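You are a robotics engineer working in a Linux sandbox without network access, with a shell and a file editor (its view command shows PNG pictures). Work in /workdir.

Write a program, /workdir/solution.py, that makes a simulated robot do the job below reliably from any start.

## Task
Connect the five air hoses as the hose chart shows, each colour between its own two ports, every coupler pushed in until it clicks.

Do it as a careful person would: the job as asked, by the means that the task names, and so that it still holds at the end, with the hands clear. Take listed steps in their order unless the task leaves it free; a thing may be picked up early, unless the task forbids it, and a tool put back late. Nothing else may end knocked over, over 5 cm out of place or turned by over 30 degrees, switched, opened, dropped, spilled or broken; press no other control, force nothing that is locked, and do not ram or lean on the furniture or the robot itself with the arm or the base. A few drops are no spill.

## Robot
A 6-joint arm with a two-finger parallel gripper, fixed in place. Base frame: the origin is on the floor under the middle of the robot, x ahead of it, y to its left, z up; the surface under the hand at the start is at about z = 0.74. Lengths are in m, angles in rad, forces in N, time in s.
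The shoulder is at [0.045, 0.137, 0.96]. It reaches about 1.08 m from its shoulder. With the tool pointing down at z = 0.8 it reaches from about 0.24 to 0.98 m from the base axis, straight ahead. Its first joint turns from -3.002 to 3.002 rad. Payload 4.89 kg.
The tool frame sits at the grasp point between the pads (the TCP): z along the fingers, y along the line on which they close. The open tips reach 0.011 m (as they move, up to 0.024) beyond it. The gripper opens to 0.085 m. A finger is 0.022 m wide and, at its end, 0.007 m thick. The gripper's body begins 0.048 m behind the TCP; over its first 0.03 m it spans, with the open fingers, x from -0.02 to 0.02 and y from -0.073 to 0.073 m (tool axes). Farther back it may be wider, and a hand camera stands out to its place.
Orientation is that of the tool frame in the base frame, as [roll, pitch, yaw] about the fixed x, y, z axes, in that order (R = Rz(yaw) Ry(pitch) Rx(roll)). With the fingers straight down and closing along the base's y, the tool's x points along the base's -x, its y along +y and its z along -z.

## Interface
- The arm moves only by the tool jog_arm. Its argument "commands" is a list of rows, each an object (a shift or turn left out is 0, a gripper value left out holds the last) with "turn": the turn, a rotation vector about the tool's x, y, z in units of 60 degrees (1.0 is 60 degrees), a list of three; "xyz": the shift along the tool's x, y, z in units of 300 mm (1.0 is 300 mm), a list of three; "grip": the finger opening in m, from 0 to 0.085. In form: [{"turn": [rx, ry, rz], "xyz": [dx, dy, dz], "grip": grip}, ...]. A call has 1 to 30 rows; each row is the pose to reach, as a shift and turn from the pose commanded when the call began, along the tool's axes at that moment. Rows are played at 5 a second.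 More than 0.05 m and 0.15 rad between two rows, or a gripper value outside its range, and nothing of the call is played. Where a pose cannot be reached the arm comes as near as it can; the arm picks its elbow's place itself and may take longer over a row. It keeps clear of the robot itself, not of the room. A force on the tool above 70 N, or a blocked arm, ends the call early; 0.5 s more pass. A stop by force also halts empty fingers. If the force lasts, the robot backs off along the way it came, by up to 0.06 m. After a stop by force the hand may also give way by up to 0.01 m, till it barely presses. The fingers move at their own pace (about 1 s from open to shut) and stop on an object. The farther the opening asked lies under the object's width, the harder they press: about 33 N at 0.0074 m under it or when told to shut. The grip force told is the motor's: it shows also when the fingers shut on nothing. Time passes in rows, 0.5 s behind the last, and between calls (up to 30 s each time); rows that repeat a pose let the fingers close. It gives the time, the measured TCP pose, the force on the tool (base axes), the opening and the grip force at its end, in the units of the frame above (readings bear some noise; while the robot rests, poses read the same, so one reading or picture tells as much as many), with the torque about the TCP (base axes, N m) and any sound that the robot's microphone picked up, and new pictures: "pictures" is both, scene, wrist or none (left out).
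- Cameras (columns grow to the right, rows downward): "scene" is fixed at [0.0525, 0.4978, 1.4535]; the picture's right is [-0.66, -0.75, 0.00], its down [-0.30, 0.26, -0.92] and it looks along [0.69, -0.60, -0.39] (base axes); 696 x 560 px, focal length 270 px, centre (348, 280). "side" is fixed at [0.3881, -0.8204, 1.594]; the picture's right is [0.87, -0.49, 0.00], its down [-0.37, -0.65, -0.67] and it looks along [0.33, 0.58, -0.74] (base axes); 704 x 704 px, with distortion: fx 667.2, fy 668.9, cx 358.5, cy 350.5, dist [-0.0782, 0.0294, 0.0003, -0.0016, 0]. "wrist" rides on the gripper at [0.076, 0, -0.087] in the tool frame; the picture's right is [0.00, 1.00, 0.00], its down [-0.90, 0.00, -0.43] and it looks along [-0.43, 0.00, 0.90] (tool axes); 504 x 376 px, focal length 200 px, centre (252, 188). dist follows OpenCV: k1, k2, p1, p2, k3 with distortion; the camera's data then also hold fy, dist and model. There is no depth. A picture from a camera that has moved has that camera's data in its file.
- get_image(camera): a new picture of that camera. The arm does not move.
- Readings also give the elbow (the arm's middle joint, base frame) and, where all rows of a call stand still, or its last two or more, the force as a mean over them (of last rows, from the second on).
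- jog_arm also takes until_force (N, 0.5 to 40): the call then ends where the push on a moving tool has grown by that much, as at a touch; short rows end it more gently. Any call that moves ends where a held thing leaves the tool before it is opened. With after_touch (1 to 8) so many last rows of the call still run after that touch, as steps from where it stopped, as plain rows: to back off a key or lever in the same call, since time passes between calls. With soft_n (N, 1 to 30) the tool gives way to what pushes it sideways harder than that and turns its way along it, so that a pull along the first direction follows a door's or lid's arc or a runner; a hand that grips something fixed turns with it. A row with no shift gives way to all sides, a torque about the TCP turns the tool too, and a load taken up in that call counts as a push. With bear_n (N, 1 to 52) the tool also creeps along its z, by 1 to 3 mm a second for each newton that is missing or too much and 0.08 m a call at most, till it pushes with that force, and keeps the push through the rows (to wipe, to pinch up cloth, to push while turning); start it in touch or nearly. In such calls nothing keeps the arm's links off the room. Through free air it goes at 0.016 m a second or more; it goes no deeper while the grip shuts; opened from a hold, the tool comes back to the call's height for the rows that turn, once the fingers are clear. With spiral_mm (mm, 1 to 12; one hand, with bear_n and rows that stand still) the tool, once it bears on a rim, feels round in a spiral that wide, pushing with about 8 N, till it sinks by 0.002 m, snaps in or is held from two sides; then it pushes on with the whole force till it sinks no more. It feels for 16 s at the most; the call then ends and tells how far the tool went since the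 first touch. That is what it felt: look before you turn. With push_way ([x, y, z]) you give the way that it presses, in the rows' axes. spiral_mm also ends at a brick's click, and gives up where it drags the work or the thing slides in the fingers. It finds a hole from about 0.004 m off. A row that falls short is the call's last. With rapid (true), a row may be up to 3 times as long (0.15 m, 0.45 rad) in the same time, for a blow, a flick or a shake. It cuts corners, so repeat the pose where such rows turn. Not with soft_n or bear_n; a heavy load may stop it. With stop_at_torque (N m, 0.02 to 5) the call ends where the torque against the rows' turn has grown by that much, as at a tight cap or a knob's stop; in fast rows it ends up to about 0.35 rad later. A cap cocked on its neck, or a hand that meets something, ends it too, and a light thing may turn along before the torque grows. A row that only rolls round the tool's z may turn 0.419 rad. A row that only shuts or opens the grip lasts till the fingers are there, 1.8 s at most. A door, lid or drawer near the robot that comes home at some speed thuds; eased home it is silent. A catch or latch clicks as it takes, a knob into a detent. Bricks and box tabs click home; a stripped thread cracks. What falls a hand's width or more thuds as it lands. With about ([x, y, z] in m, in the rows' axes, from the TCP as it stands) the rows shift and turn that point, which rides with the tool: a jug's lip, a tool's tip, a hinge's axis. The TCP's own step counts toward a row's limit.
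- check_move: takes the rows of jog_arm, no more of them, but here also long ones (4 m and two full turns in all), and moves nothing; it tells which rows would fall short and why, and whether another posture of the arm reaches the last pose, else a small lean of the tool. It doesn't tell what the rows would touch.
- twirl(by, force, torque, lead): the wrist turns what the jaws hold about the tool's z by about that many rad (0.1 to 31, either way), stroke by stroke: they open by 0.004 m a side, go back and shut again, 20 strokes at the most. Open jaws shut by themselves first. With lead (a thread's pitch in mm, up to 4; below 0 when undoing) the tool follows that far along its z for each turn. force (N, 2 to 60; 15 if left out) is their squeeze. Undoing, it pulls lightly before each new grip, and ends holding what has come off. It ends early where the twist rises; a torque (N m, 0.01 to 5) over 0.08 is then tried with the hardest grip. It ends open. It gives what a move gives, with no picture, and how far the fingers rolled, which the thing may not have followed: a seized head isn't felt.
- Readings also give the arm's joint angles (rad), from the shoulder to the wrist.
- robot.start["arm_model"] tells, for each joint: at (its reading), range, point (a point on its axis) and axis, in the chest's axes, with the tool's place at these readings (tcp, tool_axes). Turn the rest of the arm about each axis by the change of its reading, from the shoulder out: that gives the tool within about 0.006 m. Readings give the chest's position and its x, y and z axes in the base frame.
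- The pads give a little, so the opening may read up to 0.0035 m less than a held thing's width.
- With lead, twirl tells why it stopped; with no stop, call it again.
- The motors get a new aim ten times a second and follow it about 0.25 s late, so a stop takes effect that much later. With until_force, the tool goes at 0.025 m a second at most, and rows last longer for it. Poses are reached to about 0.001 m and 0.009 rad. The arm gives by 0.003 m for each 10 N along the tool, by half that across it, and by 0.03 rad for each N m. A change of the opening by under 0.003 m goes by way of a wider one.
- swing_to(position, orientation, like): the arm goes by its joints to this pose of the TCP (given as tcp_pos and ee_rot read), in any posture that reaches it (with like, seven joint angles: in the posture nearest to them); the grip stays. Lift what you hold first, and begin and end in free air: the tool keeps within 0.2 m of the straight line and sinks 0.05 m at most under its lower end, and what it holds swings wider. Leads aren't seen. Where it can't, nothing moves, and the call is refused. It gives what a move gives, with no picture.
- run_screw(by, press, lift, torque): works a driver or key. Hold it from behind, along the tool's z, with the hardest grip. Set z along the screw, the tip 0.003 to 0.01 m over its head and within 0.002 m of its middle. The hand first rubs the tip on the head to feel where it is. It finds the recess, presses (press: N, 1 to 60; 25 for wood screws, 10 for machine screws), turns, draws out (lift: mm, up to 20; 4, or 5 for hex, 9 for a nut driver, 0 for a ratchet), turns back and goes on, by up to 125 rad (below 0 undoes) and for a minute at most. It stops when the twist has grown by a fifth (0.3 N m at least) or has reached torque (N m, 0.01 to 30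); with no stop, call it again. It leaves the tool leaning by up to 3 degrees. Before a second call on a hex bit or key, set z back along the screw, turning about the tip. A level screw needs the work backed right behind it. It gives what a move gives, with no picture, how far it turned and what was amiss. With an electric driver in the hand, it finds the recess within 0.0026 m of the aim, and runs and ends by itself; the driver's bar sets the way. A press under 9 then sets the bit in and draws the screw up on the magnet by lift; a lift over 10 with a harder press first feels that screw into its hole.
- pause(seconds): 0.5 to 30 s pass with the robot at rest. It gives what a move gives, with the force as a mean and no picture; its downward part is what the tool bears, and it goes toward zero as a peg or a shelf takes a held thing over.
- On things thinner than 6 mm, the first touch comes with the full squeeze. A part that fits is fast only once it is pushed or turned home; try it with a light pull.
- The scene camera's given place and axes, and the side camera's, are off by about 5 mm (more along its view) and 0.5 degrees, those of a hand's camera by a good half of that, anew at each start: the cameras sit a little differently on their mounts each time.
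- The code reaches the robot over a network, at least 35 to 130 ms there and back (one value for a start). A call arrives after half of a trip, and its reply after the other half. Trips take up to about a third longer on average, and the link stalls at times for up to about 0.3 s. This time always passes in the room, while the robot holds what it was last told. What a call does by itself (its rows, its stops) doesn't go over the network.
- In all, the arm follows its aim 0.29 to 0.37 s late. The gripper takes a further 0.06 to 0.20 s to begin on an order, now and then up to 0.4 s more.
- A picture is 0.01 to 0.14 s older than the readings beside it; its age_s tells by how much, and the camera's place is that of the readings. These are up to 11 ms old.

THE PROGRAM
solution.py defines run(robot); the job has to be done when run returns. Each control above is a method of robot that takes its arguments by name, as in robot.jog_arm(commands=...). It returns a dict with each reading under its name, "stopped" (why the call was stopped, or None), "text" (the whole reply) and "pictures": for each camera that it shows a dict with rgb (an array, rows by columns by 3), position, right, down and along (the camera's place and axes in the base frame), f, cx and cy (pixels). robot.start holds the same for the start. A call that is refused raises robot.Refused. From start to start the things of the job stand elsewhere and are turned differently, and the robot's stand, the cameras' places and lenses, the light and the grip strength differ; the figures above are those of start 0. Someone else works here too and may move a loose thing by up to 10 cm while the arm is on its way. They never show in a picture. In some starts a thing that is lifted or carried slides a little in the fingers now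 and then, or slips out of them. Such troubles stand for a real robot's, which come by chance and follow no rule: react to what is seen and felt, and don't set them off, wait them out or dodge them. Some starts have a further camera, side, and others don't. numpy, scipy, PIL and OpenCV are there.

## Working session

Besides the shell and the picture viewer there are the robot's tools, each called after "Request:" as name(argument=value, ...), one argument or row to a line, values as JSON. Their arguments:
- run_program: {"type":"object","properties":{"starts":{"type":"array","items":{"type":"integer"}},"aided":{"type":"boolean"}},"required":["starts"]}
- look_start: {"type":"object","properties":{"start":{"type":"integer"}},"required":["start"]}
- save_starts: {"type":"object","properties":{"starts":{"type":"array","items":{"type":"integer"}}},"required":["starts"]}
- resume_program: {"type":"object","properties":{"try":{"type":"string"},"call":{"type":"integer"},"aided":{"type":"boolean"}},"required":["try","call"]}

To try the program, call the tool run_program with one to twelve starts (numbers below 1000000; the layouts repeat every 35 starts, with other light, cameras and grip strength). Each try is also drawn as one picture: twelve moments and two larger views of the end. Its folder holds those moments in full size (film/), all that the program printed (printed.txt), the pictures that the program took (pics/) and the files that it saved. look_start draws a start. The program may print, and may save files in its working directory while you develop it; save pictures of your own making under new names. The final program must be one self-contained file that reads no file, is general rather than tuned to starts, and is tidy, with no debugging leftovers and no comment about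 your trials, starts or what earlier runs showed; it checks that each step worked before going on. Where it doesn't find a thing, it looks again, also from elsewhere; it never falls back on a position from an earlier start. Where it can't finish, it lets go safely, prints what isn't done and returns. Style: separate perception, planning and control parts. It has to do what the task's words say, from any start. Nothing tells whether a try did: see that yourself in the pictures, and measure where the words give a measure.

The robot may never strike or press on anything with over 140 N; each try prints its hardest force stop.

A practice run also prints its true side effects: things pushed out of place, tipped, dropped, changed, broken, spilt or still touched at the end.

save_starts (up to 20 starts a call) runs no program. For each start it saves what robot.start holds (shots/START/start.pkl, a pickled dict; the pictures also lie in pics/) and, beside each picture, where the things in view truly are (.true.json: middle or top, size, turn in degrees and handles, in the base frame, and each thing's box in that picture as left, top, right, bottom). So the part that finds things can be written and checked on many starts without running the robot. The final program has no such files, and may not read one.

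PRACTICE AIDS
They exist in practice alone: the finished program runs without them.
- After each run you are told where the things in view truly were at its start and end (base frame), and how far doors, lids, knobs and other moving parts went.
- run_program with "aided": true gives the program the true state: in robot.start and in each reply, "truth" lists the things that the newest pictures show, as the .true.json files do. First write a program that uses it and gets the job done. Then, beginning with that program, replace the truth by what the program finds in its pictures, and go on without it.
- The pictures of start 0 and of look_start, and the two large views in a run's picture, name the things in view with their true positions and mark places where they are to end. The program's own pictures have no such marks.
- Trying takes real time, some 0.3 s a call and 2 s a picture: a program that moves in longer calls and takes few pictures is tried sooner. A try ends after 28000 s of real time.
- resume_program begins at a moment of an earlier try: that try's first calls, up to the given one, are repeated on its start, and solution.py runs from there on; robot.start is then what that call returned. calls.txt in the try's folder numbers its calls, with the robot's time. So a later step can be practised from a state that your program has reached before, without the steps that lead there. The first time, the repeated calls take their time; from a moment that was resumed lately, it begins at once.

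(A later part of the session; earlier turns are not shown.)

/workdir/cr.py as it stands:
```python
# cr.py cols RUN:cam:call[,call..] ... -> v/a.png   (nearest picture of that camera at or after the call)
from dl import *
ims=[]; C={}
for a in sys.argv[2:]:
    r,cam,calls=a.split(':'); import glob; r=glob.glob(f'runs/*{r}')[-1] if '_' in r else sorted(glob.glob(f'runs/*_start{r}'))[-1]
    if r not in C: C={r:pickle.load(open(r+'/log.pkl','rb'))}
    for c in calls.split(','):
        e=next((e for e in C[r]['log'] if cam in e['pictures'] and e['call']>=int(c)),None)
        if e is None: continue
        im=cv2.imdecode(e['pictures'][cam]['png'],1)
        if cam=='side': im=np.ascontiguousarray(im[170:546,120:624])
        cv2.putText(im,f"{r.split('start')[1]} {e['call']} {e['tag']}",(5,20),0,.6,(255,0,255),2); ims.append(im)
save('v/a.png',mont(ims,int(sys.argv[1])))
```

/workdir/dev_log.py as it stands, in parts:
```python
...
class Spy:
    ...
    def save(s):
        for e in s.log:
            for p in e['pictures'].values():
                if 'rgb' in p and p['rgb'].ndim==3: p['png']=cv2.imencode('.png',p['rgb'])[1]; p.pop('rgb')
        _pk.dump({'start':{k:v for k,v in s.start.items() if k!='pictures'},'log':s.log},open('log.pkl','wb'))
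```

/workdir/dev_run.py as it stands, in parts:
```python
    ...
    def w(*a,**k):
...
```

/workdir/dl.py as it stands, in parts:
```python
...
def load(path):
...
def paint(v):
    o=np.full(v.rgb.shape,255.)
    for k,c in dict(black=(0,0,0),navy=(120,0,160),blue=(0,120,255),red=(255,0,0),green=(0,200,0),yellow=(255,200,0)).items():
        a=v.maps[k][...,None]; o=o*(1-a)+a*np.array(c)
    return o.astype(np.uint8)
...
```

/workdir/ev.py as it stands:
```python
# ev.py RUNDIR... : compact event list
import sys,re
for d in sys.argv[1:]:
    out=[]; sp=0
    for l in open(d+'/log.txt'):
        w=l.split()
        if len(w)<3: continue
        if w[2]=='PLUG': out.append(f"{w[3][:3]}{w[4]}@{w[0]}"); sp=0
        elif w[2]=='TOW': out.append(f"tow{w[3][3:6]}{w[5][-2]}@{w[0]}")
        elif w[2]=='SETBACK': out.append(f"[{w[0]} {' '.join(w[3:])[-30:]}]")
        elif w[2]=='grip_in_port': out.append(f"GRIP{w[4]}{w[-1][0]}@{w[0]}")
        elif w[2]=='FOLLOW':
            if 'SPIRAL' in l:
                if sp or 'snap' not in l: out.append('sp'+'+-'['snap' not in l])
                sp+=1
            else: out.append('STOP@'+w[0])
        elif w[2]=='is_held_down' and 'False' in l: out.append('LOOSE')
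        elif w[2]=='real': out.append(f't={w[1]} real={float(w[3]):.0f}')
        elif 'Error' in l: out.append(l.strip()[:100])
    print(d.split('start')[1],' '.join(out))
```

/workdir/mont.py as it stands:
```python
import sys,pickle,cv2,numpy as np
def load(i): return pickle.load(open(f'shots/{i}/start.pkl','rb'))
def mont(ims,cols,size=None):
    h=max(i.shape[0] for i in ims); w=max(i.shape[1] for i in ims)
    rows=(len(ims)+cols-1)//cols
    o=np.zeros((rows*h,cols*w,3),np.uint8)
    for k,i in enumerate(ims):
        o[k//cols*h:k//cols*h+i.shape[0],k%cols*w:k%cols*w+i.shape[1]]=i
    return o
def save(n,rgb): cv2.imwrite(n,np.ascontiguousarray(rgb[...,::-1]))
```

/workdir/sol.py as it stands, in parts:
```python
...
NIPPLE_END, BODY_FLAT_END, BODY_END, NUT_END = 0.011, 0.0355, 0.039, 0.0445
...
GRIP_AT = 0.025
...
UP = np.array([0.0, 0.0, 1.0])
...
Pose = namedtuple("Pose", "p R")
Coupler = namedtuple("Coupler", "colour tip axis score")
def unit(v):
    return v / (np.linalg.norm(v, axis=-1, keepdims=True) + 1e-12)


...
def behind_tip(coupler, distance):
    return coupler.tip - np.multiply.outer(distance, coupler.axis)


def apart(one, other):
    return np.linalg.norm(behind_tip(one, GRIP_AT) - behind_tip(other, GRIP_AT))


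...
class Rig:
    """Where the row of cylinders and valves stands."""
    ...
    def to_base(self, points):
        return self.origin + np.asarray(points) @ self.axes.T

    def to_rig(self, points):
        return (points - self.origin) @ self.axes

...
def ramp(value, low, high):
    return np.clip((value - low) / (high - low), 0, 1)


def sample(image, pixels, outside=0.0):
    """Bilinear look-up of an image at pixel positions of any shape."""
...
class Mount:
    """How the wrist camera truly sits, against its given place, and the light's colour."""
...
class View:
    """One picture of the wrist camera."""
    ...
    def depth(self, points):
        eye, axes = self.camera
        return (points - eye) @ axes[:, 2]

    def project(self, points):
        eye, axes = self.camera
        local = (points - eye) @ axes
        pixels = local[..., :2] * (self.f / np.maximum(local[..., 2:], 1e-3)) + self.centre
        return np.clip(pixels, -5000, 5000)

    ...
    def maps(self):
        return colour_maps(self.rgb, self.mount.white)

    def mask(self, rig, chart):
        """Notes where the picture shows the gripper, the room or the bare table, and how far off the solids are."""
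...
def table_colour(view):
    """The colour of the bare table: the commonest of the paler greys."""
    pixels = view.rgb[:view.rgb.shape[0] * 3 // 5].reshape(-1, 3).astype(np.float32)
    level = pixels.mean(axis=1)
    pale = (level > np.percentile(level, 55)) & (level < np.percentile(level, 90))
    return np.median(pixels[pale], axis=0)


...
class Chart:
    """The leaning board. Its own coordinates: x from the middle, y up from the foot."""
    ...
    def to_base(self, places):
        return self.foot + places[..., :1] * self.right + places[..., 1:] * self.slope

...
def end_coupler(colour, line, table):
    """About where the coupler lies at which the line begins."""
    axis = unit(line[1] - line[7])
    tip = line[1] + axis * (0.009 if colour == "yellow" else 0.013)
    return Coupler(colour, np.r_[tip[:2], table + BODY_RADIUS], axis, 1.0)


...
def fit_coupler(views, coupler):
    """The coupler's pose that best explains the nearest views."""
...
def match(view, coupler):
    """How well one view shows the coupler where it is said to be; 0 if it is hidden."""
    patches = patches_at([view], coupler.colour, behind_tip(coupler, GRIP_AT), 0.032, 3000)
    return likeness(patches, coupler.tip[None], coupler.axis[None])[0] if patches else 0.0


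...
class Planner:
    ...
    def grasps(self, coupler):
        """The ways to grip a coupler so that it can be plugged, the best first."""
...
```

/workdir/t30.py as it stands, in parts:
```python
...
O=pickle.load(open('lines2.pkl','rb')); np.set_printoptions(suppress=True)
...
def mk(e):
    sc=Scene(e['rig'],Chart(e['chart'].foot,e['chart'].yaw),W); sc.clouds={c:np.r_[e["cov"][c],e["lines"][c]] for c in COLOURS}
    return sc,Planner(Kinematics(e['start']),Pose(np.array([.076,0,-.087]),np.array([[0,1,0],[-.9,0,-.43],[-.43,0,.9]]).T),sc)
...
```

```bash
cd /workdir; python ev.py runs/031_* | cut -c1-700; grep -E "TOW|LAY|SETBACK|inspect|grasps|lines| chart |FOLLOW" runs/031_start363/log.txt | cut -c1-200
```

```text
353 towyel2@39 towred7@72 bla9@131 [167  finger came down on something] [204  finger came down on something] GRIP9T@209 bla9@217 bla7@260 towred7@295 blu2@352 blu3@391 gre8@455 gre5@494 red1@556 red4@598 yel0@661 yel6@700 t=1359 real=1959
355 towyel7@39 towred7@72 towbla7@105 [113 did not shut on the hose alone] towbla7@137 towER0@169 towER6@203 bla9@312 bla7@353 blu3@419 blu2@458 gre8@524 gre5@566 red1@633 red4@671 yel6@735 yel0@778 t=1419 real=1935
360 towyel2@39 towER1@98 towred2@182 bla9@241 bla7@284 blu2@351 blu3@392 gre8@454 gre5@496 [552  finger came down on something] towred2@572 red1@630 red4@669 yel6@736 yel0@781 t=1413 real=1946
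363 towyel7@39 towred7@72 bla9@131 [172  finger came down on something] [207 he coupler is not where it was] GRIP9T@211 bla9@219 [261  finger came down on something] [300  finger came down on something] GRIP9T@305 bla9@313 [342 he coupler is not where it was] [376 he coupler is not where it was] t=709 real=1060
371 towyel7@39 towred7@72 bla9@130 [177  finger came down on something] [216  finger came down on something] GRIP9T@221 bla9@229 bla7@278 blu2@340 blu3@382 gre8@449 gre5@490 red1@556 red4@595 yel0@661 yel6@702 t=1293 real=1865
374 towyel7@39 towred7@71 bla9@131 bla7@174 blu2@234 blu3@276 gre8@340 gre5@381 red1@447 red4@488 yel6@557 yel0@601 t=1074 real=1594
375 towyel7@39 towred7@73 bla7@133 bla9@177 blu3@247 blu2@289 gre8@354 gre5@393 red1@464 red4@507 yel6@573 yel0@614 t=1171 real=1754
378 towyel7@39 towred7@73 bla7@133 bla9@174 blu2@240 blu3@281 gre8@346 gre5@389 red1@453 red4@497 yel6@565 yel0@607 t=1113 real=1635
380 towyel7@39 towred7@73 bla9@133 [167 r is not where it was expected] GRIP9T@189 bla9@197 bla7@245 blu3@309 blu2@348 towgre7@389 [397 did not shut on the hose alone] towgre7@418 [427 did not shut on the hose alone] towgre7@448 [457 did not shut on the hose alone] [478 no coupler can be gripped] towgre7@497 [506 did not shut on the hose alone] t=868 real=1249
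381 towyel7@39 towred7@72 bla7@132 bla9@174 blu2@241 blu3@280 gre8@346 gre5@389 red1@456 red4@495 yel6@562 yel0@605 t=1103 real=1544
383 towyel7@39 towred7@72 bla9@131 bla7@177 blu2@244 blu3@293 gre8@360 gre5@401 sp- red1@477 red4@521 yel6@584 yel0@630 t=1137 real=1661
400 towyel7@39 STOP@48 towred7@74 towER4@107 towER0@141 towER8@175 bla7@261 bla9@305 blu3@377 STOP@381 blu2@418 sp- gre8@494 gre5@542 red1@610 red4@656 yel6@725 yel0@768 t=1378 real=1964
39 54 chart [0. 0. 0.] 0 {}
39 54 lines 6 ('blu', 330, [66, -147], [373, -64]) ('red', 450, [522, 104], [91, 154]) ('yel', 630, [63, 66], [679, 85]) ('gre', 400, [334, -113], [710, -20]) ('bla', 440, [619, 100], [199, 175])
39 54 TOW [T(yellow 0.16 r0.0075 [84.  67.   7.5] z-1.00 to P([-175.1  -64.1   35.6]))]
72 127 chart [-0.3092  0.9803  0.    ] 0 {}
72 127 lines 6 ('blu', 330, [66, -147], [373, -62]) ('red', 450, [522, 104], [92, 159]) ('yel', 630, [-192, -87], [336, 96]) ('gre', 400, [332, -111], [707, -18]) ('bla', 435, [617, 101], [200, 176])
72 127 TOW [T(red 0.16 r0.0075 [108.5 157.7   7.5] z-1.00 to P([-148.5  111.2   35.6]))]
104 190 chart [-0.3564  1.4398  0.    ] 0 {}
104 190 lines 6 ('blu', 335, [65, -147], [375, -63]) ('red', 450, [261, 81], [-171, 115]) ('yel', 625, [-227, -111], [235, 71]) ('gre', 400, [334, -112], [707, -17]) ('bla', 435, [619, 100], [202, 175
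104 190 grasps C(black [621.7 100.    7.5] [ 1.   -0.07  0.  ] 0.71) [G(0.05 w0.028 z[ 0.64 -0.04 -0.77] yz0.00)]
104 190 grasps C(black [193.9 177.6   7.5] [-0.98  0.21  0.  ] 0.70) [G(0.89 w0.022 z[-0.6   0.24 -0.76] yz0.14)]
116 208 inspect [C(black [621.7 100.    7.5] [ 1.   -0.07  0.  ] 0.71)] -> [[V V V V] C(black [621.3  99.2   7.5] [ 0.99 -0.13  0.  ] 0.77)] 9s
116 208 grasps C(black [621.3  99.2   7.5] [ 0.99 -0.13  0.  ] 0.77) [G(0.05 w0.028 z[ 0.64 -0.08 -0.77] yz0.00)]
125 227 LAY [L(0.07 p9 [ 317.5 -160.     3. ])]
138 258 FOLLOW SPIRAL wrist_force: [-1.5, 1.7, 1.4] | mean force: [-0.89, 0.49, 11.13] | opening: 0.0149 | the tool went since the first touch: [-0.0009, -0.0005, -0.0096] | heard: snap | stopped in r
165 291 inspect [C(black [ 329.5 -104.     3. ] [-0.79 -0.42 -0.45] 1.00)] -> [[V V V V] C(black [ 336.1 -148.7    7.5] [-0.7  -0.72  0.  ] 0.71)] 11s
165 291 grasps C(black [ 336.1 -148.7    7.5] [-0.7  -0.72  0.  ] 0.71) [G(1.80 w0.028 z[-0.35 -0.36 -0.87] yz0.00)]
172 310 SETBACK a finger came down on something
192 334 chart [-0.3564  1.4398  0.    ] 0 {}
192 334 lines 6 ('blu', 335, [64, -145], [376, -63]) ('red', 455, [265, 80], [-173, 115]) ('yel', 625, [-227, -112], [236, 73]) ('gre', 395, [333, -113], [703, -19])
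192 334 grasps C(black [ 336.7 -149.8    6.3] [-0.66 -0.74 -0.12] 0.64) [G(0.46 w0.028 z[-0.4  -0.18 -0.9 ] yz0.21)]
204 363 inspect [C(black [ 336.7 -149.8    6.3] [-0.66 -0.74 -0.12] 0.64)] -> [[V V V V] C(black [ 335.8 -148.9    7.5] [-0.69 -0.73  0.  ] 0.65)] 14s
204 363 grasps C(black [ 335.8 -148.9    7.5] [-0.69 -0.73  0.  ] 0.65) [G(1.83 w0.028 z[-0.44 -0.47 -0.77] yz0.00)]
207 381 SETBACK the coupler is not where it was
213 397 LAY [L(0.36 p9 [ 317.5 -135.     3. ])]
226 424 FOLLOW SPIRAL wrist_force: [-0.6, 0.5, 3.2] | mean force: [-0.25, 1.24, 8.74] | opening: 0.0148 | the tool went since the first touch: [-0.0007, 0.0, -0.0077] | heard: snap | stopped in row 3:
256 461 inspect [C(black [314.5 -96.5   3. ] [-0.81 -0.37 -0.45] 1.00)] -> [[V V V V] C(black [ 325.1 -148.5    5.4] [-0.74 -0.66 -0.16] 0.74)] 11s
256 461 grasps C(black [ 325.1 -148.5    5.4] [-0.74 -0.66 -0.16] 0.74) [G(1.64 w0.028 z[-0.38 -0.34 -0.86] yz-0.00)]
261 480 SETBACK a finger came down on something
281 504 chart [-0.3564  1.4398  0.    ] 0 {}
281 504 lines 6 ('blu', 335, [64, -147], [376, -62]) ('red', 450, [262, 83], [-172, 116]) ('yel', 625, [-227, -113], [234, 70]) ('gre', 395, [334, -115], [707, -21])
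281 504 grasps C(black [ 326.1 -149.6    4.6] [-0.72 -0.67 -0.19] 0.68) [G(0.24 w0.028 z[-0.56 -0.47 -0.68] yz0.07)]
293 531 inspect [C(black [ 326.1 -149.6    4.6] [-0.72 -0.67 -0.19] 0.68)] -> [[V V V V] C(black [ 325.  -148.5    5.2] [-0.74 -0.65 -0.15] 0.73)] 12s
293 531 grasps C(black [ 325.  -148.5    5.2] [-0.74 -0.65 -0.15] 0.73) [G(1.64 w0.028 z[-0.27 -0.24 -0.93] yz-0.00)]
300 555 SETBACK a finger came down on something
307 571 LAY [L(0.59 p9 [ 317.5 -135.     3. ])]
319 598 FOLLOW SPIRAL wrist_force: [1.1, -1.0, 1.6] | mean force: [0.6, 0.82, 8.88] | opening: 0.0147 | the tool went since the first touch: [-0.0003, -0.0001, -0.0082] | heard: snap | stopped in row 
339 626 inspect [C(black [314.5 -96.5   3. ] [-0.81 -0.37 -0.45] 1.00)] -> [[V V V V] C(black [ 307.5 -129.6    4.3] [-0.82 -0.5  -0.28] 0.60)] 12s
339 626 grasps C(black [ 307.5 -129.6    4.3] [-0.82 -0.5  -0.28] 0.60) [G(0.07 w0.028 z[-0.4  -0.12 -0.91] yz0.13)]
342 641 SETBACK the coupler is not where it was
361 665 chart [-0.3564  1.4398  0.    ] 0 {}
361 665 lines 6 ('blu', 330, [66, -149], [371, -56]) ('red', 450, [263, 78], [-171, 117]) ('yel', 625, [-227, -110], [235, 72]) ('gre', 400, [340, -101], [715, -18])
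361 665 grasps C(black [ 308.5 -130.5    3.7] [-0.81 -0.5  -0.31] 0.55) [G(0.00 w0.028 z[-0.32 -0.2  -0.93] yz0.00)]
373 693 inspect [C(black [ 308.5 -130.5    3.7] [-0.81 -0.5  -0.31] 0.55)] -> [[V V V V] C(black [ 307.4 -129.7    3.8] [-0.82 -0.5  -0.27] 0.65)] 13s
373 693 grasps C(black [ 307.4 -129.7    3.8] [-0.82 -0.5  -0.27] 0.65) [G(0.08 w0.028 z[-0.41 -0.12 -0.91] yz0.13)]
376 709 SETBACK the coupler is not where it was
```

```bash
cd /workdir && grep -E "match|shift \[\[.*-0.01[56]" runs/031_start363/log.txt | cut -c1-150|tail -9; python cr.py 3 031_start363:wrist:168,207,259,342,376 031_start363:side:376; awk '$1>=348' runs/031_start380/log.txt | grep -E "TOW|LAY|SETBACK|inspect|grasps|lines|set_grip \[0.0000"  | cut -c1-200;  grep -E "lines" runs/031_start380/log.txt | head -6 | cut -c1-200
```

```text
207 381 match  -> 0.5442 
235 434     shift [[ 0.     0.    -0.016]] P([615.2 -17.5  77.3]) F [-3.2 -3.2  1.5] open 0.0148 clicks 2 stopped in row 9: the force on the tool chan
259 477 match  -> 0.6946 
261 480     shift [[ 0.     0.    -0.016]] P([ 347.9 -128.3   40.5]) F [-0.4 -0.   1.1] open 0.028 clicks 2 stopped in row 3: the force on the tool ch
296 550 match  -> 0.6410 
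300 555     shift [[ 0.     0.    -0.016]] P([ 349.3 -127.2   40.3]) F [-0.3 -1.  -0.2] open 0.028 clicks 2 stopped in row 3: the force on the tool ch
323 603     shift [[ 0.     0.    -0.016]] P([614.7 -15.9  79.4]) F [-1.9 -2.2  1. ] open 0.0147 clicks 3 stopped in row 9: the force on the tool chan
342 641 match  -> 0.4674 
376 709 match  -> 0.4743 
389 660 lines 6 ('red', 455, [276, 92], [-165, 108]) ('yel', 325, [485, -48], [257, -50]) ('gre', 395, [590, -63], [205, -56])
389 660 grasps C(green [597.7 -65.1   7.5] [ 1.   -0.01  0.  ] 0.82) []
389 660 grasps C(green [192.7 -59.2   7.5] [-1.    0.01  0.  ] 0.80) []
389 660 TOW [T(green 1.58 r0.0075 [221.4 -58.4   7.5] z-0.96 to P([ 181.6 -146.9   40.8]))]
396 680     set_grip [0.0000] P([221.4 -64.5  37.2]) F [-0.4 -0.7  2.1] open 0.0 clicks 5 
397 680 SETBACK the fingers did not shut on the hose alone
418 707 lines 6 ('red', 460, [276, 89], [-168, 112]) ('yel', 455, [493, -50], [295, 70]) ('gre', 395, [587, -64], [204, -51])
418 707 grasps C(green [597.7 -65.3   7.5] [ 1.   -0.02  0.  ] 0.79) []
418 707 grasps C(green [192.6 -53.7   7.5] [-1.    0.08  0.  ] 0.78) []
418 707 TOW [T(green 1.65 r0.0075 [570.3 -64.4   7.5] z-0.96 to P([ 610.3 -146.4   40.8]))]
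426 730     set_grip [0.0000] P([570.6 -70.8  37.6]) F [0.  0.  1.4] open 0.0 clicks 5 
427 730 SETBACK the fingers did not shut on the hose alone
448 757 lines 6 ('red', 455, [274, 91], [-167, 111]) ('yel', 335, [246, -50], [495, -51]) ('gre', 390, [589, -59], [209, -53])
448 757 grasps C(green [597.6 -61.1   7.5] [1.   0.02 0.  ] 0.81) []
448 757 grasps C(green [192.5 -53.7   7.5] [-1.    0.08  0.  ] 0.81) []
448 757 TOW [T(green 2.80 r0.0075 [572.5 -60.6   7.5] z-0.96 to P([ 612.3 -147.1   40.8]))]
456 780     set_grip [0.0000] P([572.2 -67.5  37.9]) F [-0.3 -0.4  1.5] open 0.0 clicks 5 
457 780 SETBACK the fingers did not shut on the hose alone
478 807 lines 6 ('red', 455, [276, 90], [-165, 111]) ('yel', 325, [253, -50], [488, -53]) ('gre', 395, [590, -59], [205, -54])
478 807 grasps C(green [597.6 -58.6   7.5] [1.   0.04 0.  ] 0.79) []
478 807 grasps C(green [192.6 -54.3   7.5] [-1.    0.07  0.  ] 0.76) []
478 807 SETBACK no coupler can be gripped
497 840 lines 6 ('red', 455, [274, 88], [-166, 113]) ('yel', 410, [466, -110], [359, 52]) ('gre', 390, [586, -60], [208, -50])
497 840 grasps C(green [597.7 -58.7   7.5] [1.   0.04 0.  ] 0.80) []
497 840 grasps C(green [192.6 -53.6   7.5] [-1.    0.08  0.  ] 0.78) []
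497 840 TOW [T(green 3.81 r0.0075 [569.6 -60.2   7.5] z-0.96 to P([ 609.6 -146.4   40.8]))]
505 864     set_grip [0.0000] P([569.4 -66.   37.3]) F [-0.3 -0.8  4. ] open 0.0001 clicks 5 
506 864 SETBACK the fingers did not shut on the hose alone
39 53 lines 6 ('blu', 330, [132, -138], [446, -84]) ('red', 450, [81, 139], [517, 159]) ('yel', 635, [134, 87], [735, 162]) ('gre', 395, [590, -63], [206, -56]) ('bla', 275, [443, 76], [704, 117])
73 125 lines 6 ('blu', 330, [132, -139], [447, -82]) ('red', 455, [80, 139], [521, 156]) ('yel', 630, [-196, -88], [347, 119]) ('gre', 395, [588, -66], [205, -56]) ('bla', 425, [-1, 40], [404, 100])
106 191 lines 6 ('blu', 330, [130, -138], [444, -85]) ('red', 455, [-169, 111], [273, 123]) ('yel', 635, [-196, -88], [350, 118]) ('gre', 395, [589, -64], [205, -58]) ('bla', 425, [-2, 41], [402, 101]
186 323 lines 6 ('blu', 330, [131, -138], [445, -84]) ('red', 455, [274, 94], [-168, 111]) ('yel', 385, [122, -144], [454, -82]) ('gre', 395, [589, -64], [205, -54])
282 482 lines 6 ('blu', 330, [131, -138], [443, -81]) ('red', 455, [274, 92], [-169, 111]) ('yel', 435, [122, -143], [493, -55]) ('gre', 395, [587, -64], [202, -55])
389 660 lines 6 ('red', 455, [276, 92], [-165, 108]) ('yel', 325, [485, -48], [257, -50]) ('gre', 395, [590, -63], [205, -56])
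```

View /workdir/v/a.png

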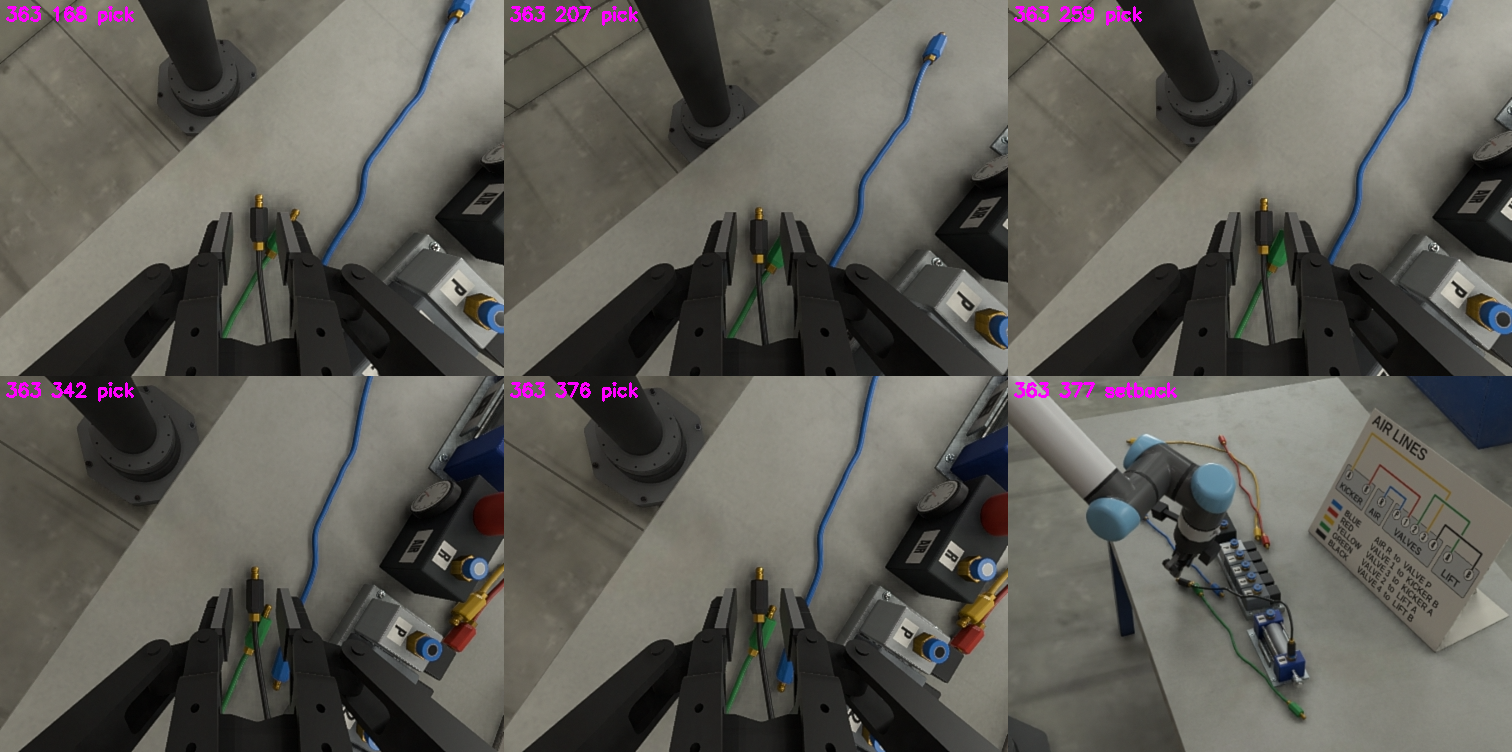

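View /workdir/runs/031_start380/film.png

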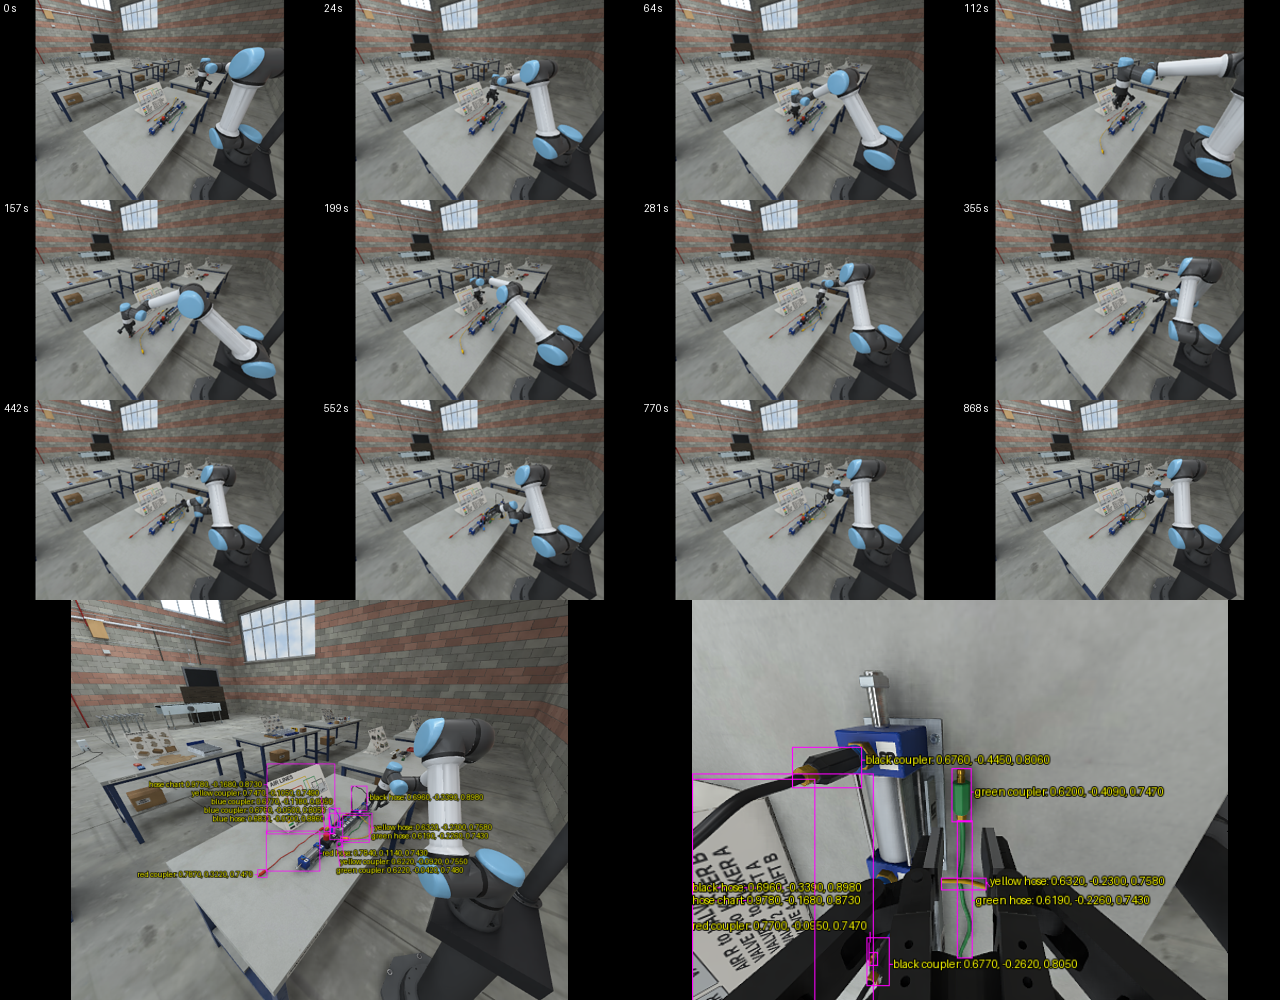

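```bash
cd /workdir; cat mo.py | head -20; python mo.py 031_start380:39,73,106,186,282,389 ; grep -E "TOW|LAY|grasps|inspect" runs/031_start380/log.txt | head -9 | cut -c1-190;  awk '$1>=120 && $1<=135' runs/031_start380/log.txt | cut -c1-160
```

```text
# mo.py RUN call[,call..] : true top-down sketch + mosaic of the survey ending at these calls
from dl import *
import glob
ims=[]
for a in sys.argv[1:]:
    r,calls=a.split(':'); r=glob.glob(f'runs/*{r}')[-1] if '_' in r else sorted(glob.glob(f'runs/*_start{r}'))[-1]
    D=pickle.load(open(r+'/log.pkl','rb')); o,y,sh,tw=pickle.load(open(r+'/cal.pkl','rb')); rig=Rig(o,y); chart=Chart(*pickle.load(open(r+'/chart.pkl','rb')))
    m=Mount(); m.shift,m.twist=sh,tw
    def V(e):
        p=dict(e['pictures']['wrist']); p['rgb']=cv2.imdecode(p['png'],1); return View(p,Pose(np.array(e['tcp_pos']),Rotation.from_euler('xyz',e['ee_rot']).as_matrix()),e['opening'],m)
    W=[e for e in D['log'] if 'wrist' in e['pictures']]; m.white=table_colour(V(W[0]))
    for c in calls.split(','):
        E=[e for e in W if e['tag']=='survey' and e['call']<=int(c)][-6:]; vs=[V(e) for e in E]
        u,v=np.meshgrid(np.arange(-0.40,0.8,0.002),np.arange(0.42,-0.28,-0.002)); g=rig.to_base(np.stack([u,v,0*u+0.0025],-1)); S=[]
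        for w in vs:
            w.mask(rig,chart); px=w.project(g); S.append(np.where(sample(w.plain,px)[...,None]>0.9,sample(w.rgb.astype(np.float32),px),np.nan))
        import warnings; warnings.simplefilter('ignore')
        im=np.nan_to_num(np.nanmedian(S,axis=0)/m.white*190).clip(0,255).astype(np.uint8)
        P=lambda p:(int((p[0]+0.4)/0.002),int((0.42-p[1])/0.002))
        cv2.line(im,*[P(rig.to_rig(chart.foot+s*0.21*chart.right)) for s in(-1,1)],(255,0,255),1)
39 53 TOW [T(yellow 0.16 r0.0075 [154.6  85.7   7.5] z-1.00 to P([-175.7  -64.4   35.6]))]
73 125 TOW [T(red 0.16 r0.0075 [ 97.2 138.6   7.5] z-1.00 to P([-148.3  110.6   35.6]))]
106 191 grasps C(black [-8.8 36.6  7.5] [-0.93 -0.38 -0.  ] 1.00) [G(2.10 w0.028 z[-0.68 -0.37 -0.64] yz-0.14)]
106 191 grasps C(black [414.6 103.1   7.5] [1.   0.07 0.  ] 0.69) [G(0.05 w0.028 z[ 0.64  0.04 -0.77] yz-0.00)]
118 211 inspect [C(black [414.6 103.1   7.5] [1.   0.07 0.  ] 0.69)] -> [[V V V V] C(black [415.2 102.4   7.5] [1.   0.04 0.  ] 0.82)] 7s
118 211 grasps C(black [415.2 102.4   7.5] [1.   0.04 0.  ] 0.82) [G(0.05 w0.028 z[ 0.64  0.03 -0.77] yz0.00)]
127 230 LAY [L(0.07 p9 [ 317.5 -160.     3. ])]
191 343 LAY [L(0.21 p9 [ 317.5 -135.     3. ])]
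235 405 inspect [C(black [314.5 -96.5   3. ] [-0.81 -0.37 -0.45] 1.00)] -> [[V V V V] C(black [290.6 -82.2   2.9] [-0.86 -0.39 -0.33] 0.77)] 10s
121 221 match  -> 0.8479 
125 227     shift [[ 0.     0.    -0.016]] P([380.5 101.5  27. ]) F [-0.2 -0.1 -0.3] open 0.0277 clicks 0 
126 229     set_grip [0.0000] P([380.5 101.5  27. ]) F [0.1 0.  0.2] open 0.0149 clicks 0 
127 230     carry [] P([380.3 101.4  56.2]) F [-0.5 -0.3 -0.1] open 0.0149 clicks 0 
127 230 LAY [L(0.07 p9 [ 317.5 -160.     3. ])]
127 230 route [P([380.3 101.4  56.2]) P([292.7  83.4 416.6])] [P([292.7  83.4 416.6])]
128 234     carry [] P([292.8  83.2 416.2]) F [-0.1 -0.4 -0.6] open 0.0149 clicks 0 
129 238     carry [] P([ 409.4 -180.9  414.4]) F [ 0.2  0.2 -1. ] open 0.0149 clicks 0 
131 244     carry [] P([ 617.5 -178.4  116.6]) F [ 0.8 -0.7  0.3] open 0.0149 clicks 0 
133 244 PLUG black 9 C(black [14.2  0.  37.3] [0.   0.77 0.64] 0.83)
134 252     carry [] P([614.1 -21.8 105.3]) F [ 0.   0.1 -0.3] open 0.0149 clicks 0 
```

View /workdir/v/a.png

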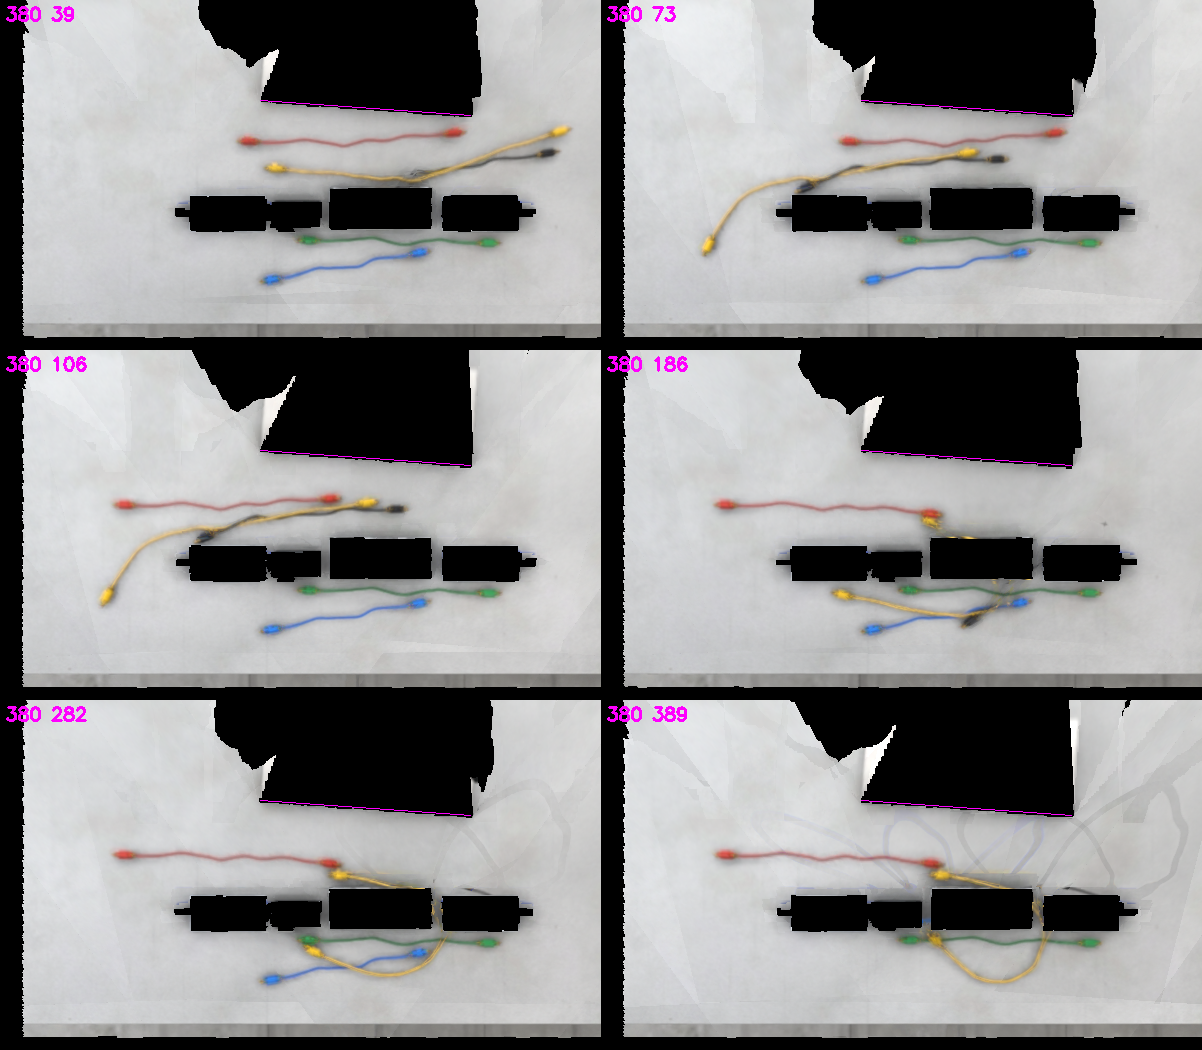

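```bash
cd /workdir && cat > t44.py <<'E'
from t30 import *
for k,e in O.items():
    rig=e['rig']; sc,P=mk(e); o=[k]; bad=False
    for col,seats in (('blue',[(),(7,9)]),('green',[(),(7,9),(7,9,2,3)])):
        L=min(e['lines'][col],e['lines'][col][::-1],key=lambda w:rig.to_rig(w[0])[0]); C=[end_coupler(col,l,rig.table) for l in (L,L[::-1])]
        o+=[col[0],*['%d,%d'%tuple(rig.to_rig(c.tip)[:2]*1e3) for c in C]]
        for s in seats:
            sc.seated=set(s); G=[min([x.cost for x in P.grasps(c)]+[9]) for c in C]; o+=['%.1f/%.1f'%tuple(G)]
        bad|=min(G)>0.3
    if bad: print(*o,flush=True)
E
python t44.py; cat dl.py | head -30
```

```text
30 b 124,-137 453,-75 0.0/0.7 0.0/0.7 g 192,-52 597,-63 9.0/9.0 9.0/9.0 9.0/9.0
31 b 54,-68 393,-61 0.6/9.0 0.6/9.0 g 230,-187 616,-82 0.0/0.0 0.0/0.0 0.0/0.0
from sol import *
import pickle,time,os,sys
from mont import mont,save
def load(path):
    D=pickle.load(open(path+'/log.pkl','rb')); m=Mount(); V=[]
    for e in D['log']:
        if 'wrist' not in e['pictures']: continue
        p=e['pictures']['wrist']; p['rgb']=cv2.imdecode(p['png'],1)
        v=View(p,Pose(np.array(e['tcp_pos']),Rotation.from_euler('xyz',e['ee_rot']).as_matrix()),e['opening'],m); v.tag=e['tag']; v.truth=e.get('truth'); v.e=e; V.append(v)
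    m.white=table_colour(V[0])
    if os.path.exists(path+'/cal.pkl'): o,y,m.shift,m.twist=pickle.load(open(path+'/cal.pkl','rb')); rig=Rig(o,y)
    else:
        rig=calibrate(V[2:7],find_rig(V[0]),m); pickle.dump((rig.origin,rig.yaw,m.shift,m.twist),open(path+'/cal.pkl','wb'))
    return D,V,rig,m
SURVEY=[f'runs/006_start{s}' for s in (4,10,12,14,24,27,29,30,32,34)]
def truth(V):
    T={}
    for v in V:
        for t in v.truth or []: T[t['name'],tuple(t['centre'])]=t
    return list(T.values())
def paint(v):
    o=np.full(v.rgb.shape,255.)
    for k,c in dict(black=(0,0,0),navy=(120,0,160),blue=(0,120,255),red=(255,0,0),green=(0,200,0),yellow=(255,200,0)).items():
        a=v.maps[k][...,None]; o=o*(1-a)+a*np.array(c)
    return o.astype(np.uint8)
def true_couplers(T,col):
    H=[t for t in T if t['name']==col+' hose']; out=[]
    for t in T:
        if t['name']==col+' coupler' and H:
            c=np.array(t['centre']); e=min(H[0]['corners'],key=lambda e:np.linalg.norm(c-e)); a=unit(c-e)
```

```bash
cd /workdir && cat > t45.py <<'E'
# collect black inspect/pick view sets -> blk.pkl ; level stats
from dl import *
import glob,re
out=[]
for r in sorted(glob.glob('runs/022_*')+glob.glob('runs/029_*')+glob.glob('runs/03[01]_*')):
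    D=pickle.load(open(r+'/log.pkl','rb')); o,y,sh,tw=pickle.load(open(r+'/cal.pkl','rb')); rig=Rig(o,y); chart=Chart(*pickle.load(open(r+'/chart.pkl','rb')))
    m=Mount(); m.shift,m.twist=sh,tw
    def V(e):
        p=dict(e['pictures']['wrist']); p['rgb']=cv2.imdecode(p['png'],1); return View(p,Pose(np.array(e['tcp_pos']),Rotation.from_euler('xyz',e['ee_rot']).as_matrix()),e['opening'],m)
    W=[e for e in D['log'] if 'wrist' in e['pictures']]; m.white=table_colour(V(W[0])); row=[]
    for l in open(r+'/log.txt'):
        k=re.search(r'V\] C\(black \[([^\]]*)\] \[([^\]]*)\] (\S+)\)',l)
        if not k or ' inspect ' not in l: continue
        n=int(l.split()[0]); f=lambda s:np.array([float(x) for x in s.split()]); c=Coupler('black',rig.to_base(f(k[1])*1e-3),unit(rig.axes@f(k[2])),float(k[3]))
        E=[e for e in W if e['call']<=n and e['tag']=='inspect'][-4:]+[e for e in W if n<e['call']<n+8 and e['tag']=='pick'][:1]
        out.append((r,n,rig,chart,m,[{kk:e[kk] for kk in ('pictures','tcp_pos','ee_rot','opening')} for e in E],c))
        if len(E)==5:
            v=V(E[-1]); im=(v.rgb/m.white).max(axis=2).astype(np.float32); side=unit(np.cross(c.axis,UP))
            body=behind_tip(c,np.linspace(.016,.032,9))[:,None]+np.linspace(-.004,.004,7)[:,None]*side
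            b=sample(im,v.project(body)); t=sample(im,v.project(behind_tip(c,np.linspace(-.004,.006,9))[:,None]+np.array([-.012,-.009,.009,.012])[:,None]*side))
            row.append('%.2f/%.2f/%.2f'%(np.median(b),np.percentile(b,85),np.percentile(t,25)))
    print(r[-3:],*row[:3],end=' | ')
pickle.dump(out,open('blk.pkl','wb')); print(len(out))
E
python t45.py
```

```text
180 | 185 | 190 | 245 0.23/0.25/0.74 0.29/0.34/0.74 | 249 0.25/0.27/0.79 0.22/0.31/0.61 | 257 0.26/0.30/0.75 0.27/0.34/0.61 | 265 0.28/0.32/0.80 0.25/0.32/0.68 | 271 0.19/0.21/0.73 0.32/0.34/0.74 | 272 0.24/0.26/0.75 0.29/0.35/0.71 | 274 0.23/0.25/0.74 0.30/0.32/0.58 | 277 0.23/0.26/0.65 0.22/0.32/0.66 | 279 0.24/0.28/0.87 0.30/0.39/0.89 | 281 0.24/0.27/0.74 0.33/0.36/0.66 | 282 0.20/0.23/0.74 0.34/0.40/0.86 | 285 0.28/0.41/0.91 0.25/0.39/0.93 | 286 0.30/0.34/0.76 0.21/0.41/0.63 | 287 0.22/0.24/0.77 0.28/0.32/0.73 | 290 0.29/0.32/0.76 0.35/0.37/0.83 | 295 0.29/0.32/0.88 0.32/0.35/0.80 | 299 0.25/0.29/0.80 0.39/0.44/0.89 | 303 0.21/0.24/0.71 0.29/0.33/0.74 | 320 0.30/0.36/0.70 0.33/0.38/0.78 | 325 0.28/0.30/0.73 0.30/0.32/0.73 | 330 0.23/0.25/0.74 0.31/0.36/0.75 | 318 0.34/0.40/0.86 0.33/0.35/0.70 0.28/0.30/0.66 | 323 0.25/0.27/0.72 0.24/0.27/0.52 | 324 0.21/0.24/0.77 0.37/0.45/0.83 | 326 0.26/0.32/0.82 0.32/0.38/0.76 | 328 0.31/0.35/0.85 0.29/0.33/0.79 0.34/0.35/0.81 | 329 0.25/0.29/0.83 0.28/0.30/0.74 | 331 0.24/0.27/0.63 0.29/0.31/0.95 | 332 0.27/0.31/0.71 0.27/0.32/0.76 | 333 0.25/0.29/0.77 0.29/0.32/0.60 | 336 0.27/0.31/0.77 0.36/0.39/0.74 | 337 0.25/0.29/0.79 0.40/0.45/0.81 | 365 0.26/0.28/0.69 0.16/0.42/0.66 | 353 0.29/0.33/0.78 0.25/0.31/0.69 0.20/0.37/0.62 | 355 0.25/0.26/0.64 0.24/0.32/0.46 | 360 0.30/0.36/0.82 0.29/0.34/0.57 | 363 0.24/0.27/0.67 0.31/0.35/0.81 0.28/0.30/0.71 | 371 0.23/0.26/0.69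 0.25/0.27/0.64 0.28/0.29/0.73 | 374 0.28/0.30/0.80 0.27/0.34/0.75 | 375 0.22/0.25/0.83 0.32/0.37/0.75 | 378 0.20/0.24/0.73 0.30/0.41/0.75 | 380 0.29/0.35/0.87 0.34/0.40/0.74 | 381 0.23/0.26/0.84 0.41/0.49/0.94 | 383 0.29/0.31/0.71 0.39/0.42/0.80 | 400 0.25/0.27/0.84 0.30/0.37/0.73 | 107
```

```bash
cd /workdir && cat > t46.py <<'E'
from dl import *
B=pickle.load(open('blk.pkl','rb'))
def views(b):
    r,n,rig,chart,m,E,c=b; out=[]
    for e in E:
        p=dict(e['pictures']['wrist']); p['rgb']=cv2.imdecode(p['png'],1); v=View(p,Pose(np.array(e['tcp_pos']),Rotation.from_euler('xyz',e['ee_rot']).as_matrix()),e['opening'],m); v.mask(rig,chart); out.append(v)
    return out
if __name__=='__main__':
  ims=[]
  for b in [b for b in B if b[0].endswith('363') and b[1] in(339,204)]+[b for b in B if b[0].endswith('381')][1:]:
    V=views(b); c=fit_coupler(V,b[-1]); print(b[1],[round(match(v,c),2) for v in V])
    for v in V[-1:]+V[:1]:
        x,y=v.project(behind_tip(c,GRIP_AT)).astype(int); r=int(0.036*v.f/v.depth(c.tip))
        for im in (v.rgb,paint(v)):
            im=(im*(0.6+0.4*v.free[...,None])).astype(np.uint8); im=cv2.resize(im[y-r:y+r,x-r:x+r],(280,280),interpolation=cv2.INTER_NEAREST)
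            for p in v.project(behind_tip(c,np.array([0,NIPPLE_END,BODY_END,NUT_END]))): cv2.circle(im,tuple(((p+.5-[x-r,y-r])*140/r).astype(int)),2,(255,0,255),-1)
            ims.append(im)
  save('v/a.png',mont(ims,4))
E
python t46.py
```

```text
204 [np.float64(0.49), np.float64(0.56), np.float64(0.75), np.float64(0.75), np.float64(0.52)]
339 [np.float64(0.6), np.float64(0.52), np.float64(0.66), np.float64(0.78), np.float64(0.47)]
164 [np.float64(0.78), np.float64(0.8), np.float64(0.79), np.float64(0.85), np.float64(0.88)]
```

View /workdir/v/a.png

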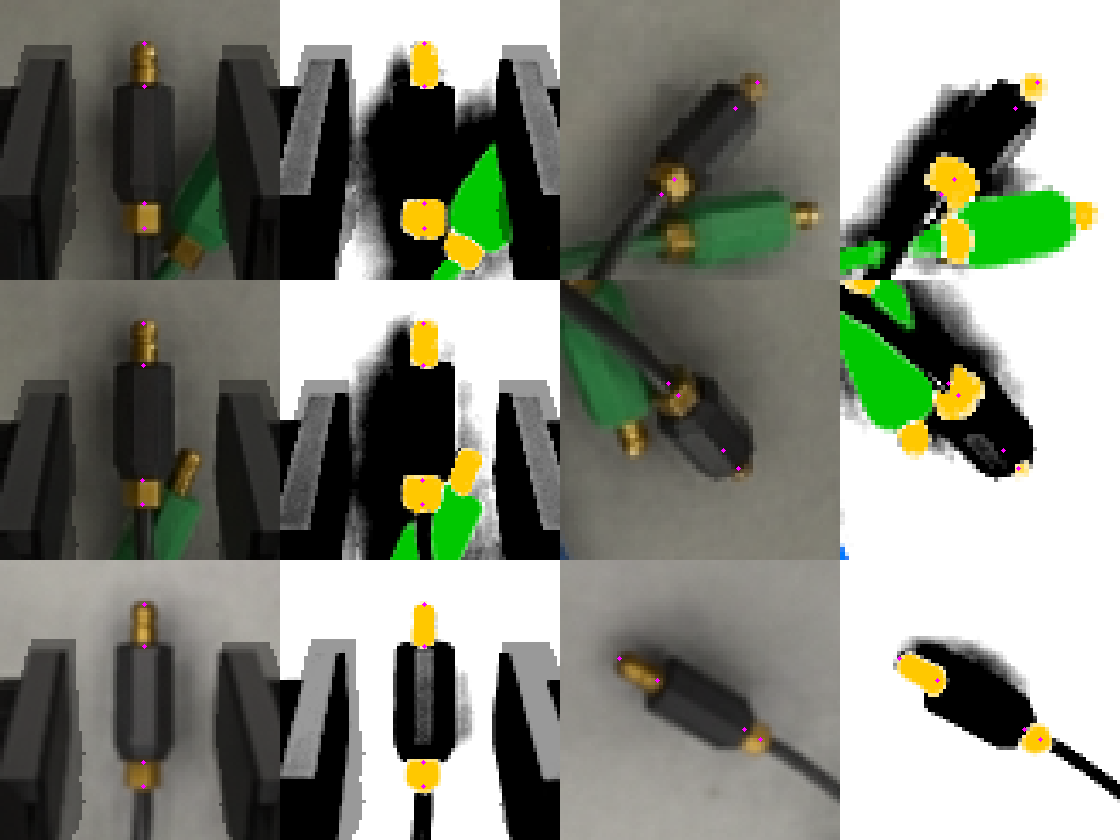

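```bash
cd /workdir && cat > t47.py <<'E'
from t46 import *
import sol
sel=sorted(B,key=lambda b:b[-1].score); sel=sel[:16]+sel[16::5]
VV=[(views(b),b) for b in sel]
def black(v,k,lo_clip,hi,lo):
    im=v.rgb.astype(np.float32)/v.mount.white.astype(np.float32); lev=im.max(axis=2); top=lev+0.12
    loc=np.clip(cv2.morphologyEx(cv2.blur(lev,(5,5)),cv2.MORPH_CLOSE,np.ones((k,k),np.uint8)),lo_clip,1) if k else 1
    return ramp(lev/loc,hi,lo)*ramp((lev-im.min(axis=2))/top,0.28,0.16)
for P in ((0,1,.62,.44),(61,.55,.62,.44),(61,.55,.68,.5),(61,.6,.6,.46),(61,.55,.66,.54),(45,.55,.66,.5),(91,.55,.62,.48)):
    S=[];M=[];D=[]
    for V,b in VV:
        for v in V: v.maps['black']=black(v,*P).astype(np.float32)
        c=fit_coupler(V[:4],b[-1]); S.append(c.score)
        if len(V)==5: c2=fit_coupler(V,c); M.append(match(V[4],c2)); D.append(apart(c,c2)*1e3)
    print(P,'fit',np.percentile(S,[0,10,50]).round(2),'match',np.percentile(M,[0,10,50]).round(2),'move',np.percentile(D,[50,90,100]).round(2),flush=True)
E
time python t47.py
```

```text
(0, 1, 0.62, 0.44) fit [0.64 0.68 0.76] match [0.47 0.64 0.76] move [0.12 0.27 0.43]
(61, 0.55, 0.62, 0.44) fit [0.64 0.7  0.79] match [0.48 0.68 0.83] move [0.18 0.32 0.42]
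(61, 0.55, 0.68, 0.5) fit [0.63 0.69 0.77] match [0.48 0.61 0.78] move [0.16 0.31 0.45]
(61, 0.6, 0.6, 0.46) fit [0.64 0.7  0.79] match [0.48 0.68 0.83] move [0.17 0.31 0.47]
(61, 0.55, 0.66, 0.54) fit [0.62 0.67 0.76] match [0.47 0.59 0.75] move [0.17 0.29 0.44]
(45, 0.55, 0.66, 0.5) fit [0.64 0.69 0.79] match [0.52 0.68 0.83] move [0.16 0.28 0.44]
(91, 0.55, 0.62, 0.48) fit [0.63 0.68 0.78] match [0.49 0.63 0.79] move [0.16 0.3  0.43]
real	3m6.766s
user	3m4.771s
sys	0m2.075s
```

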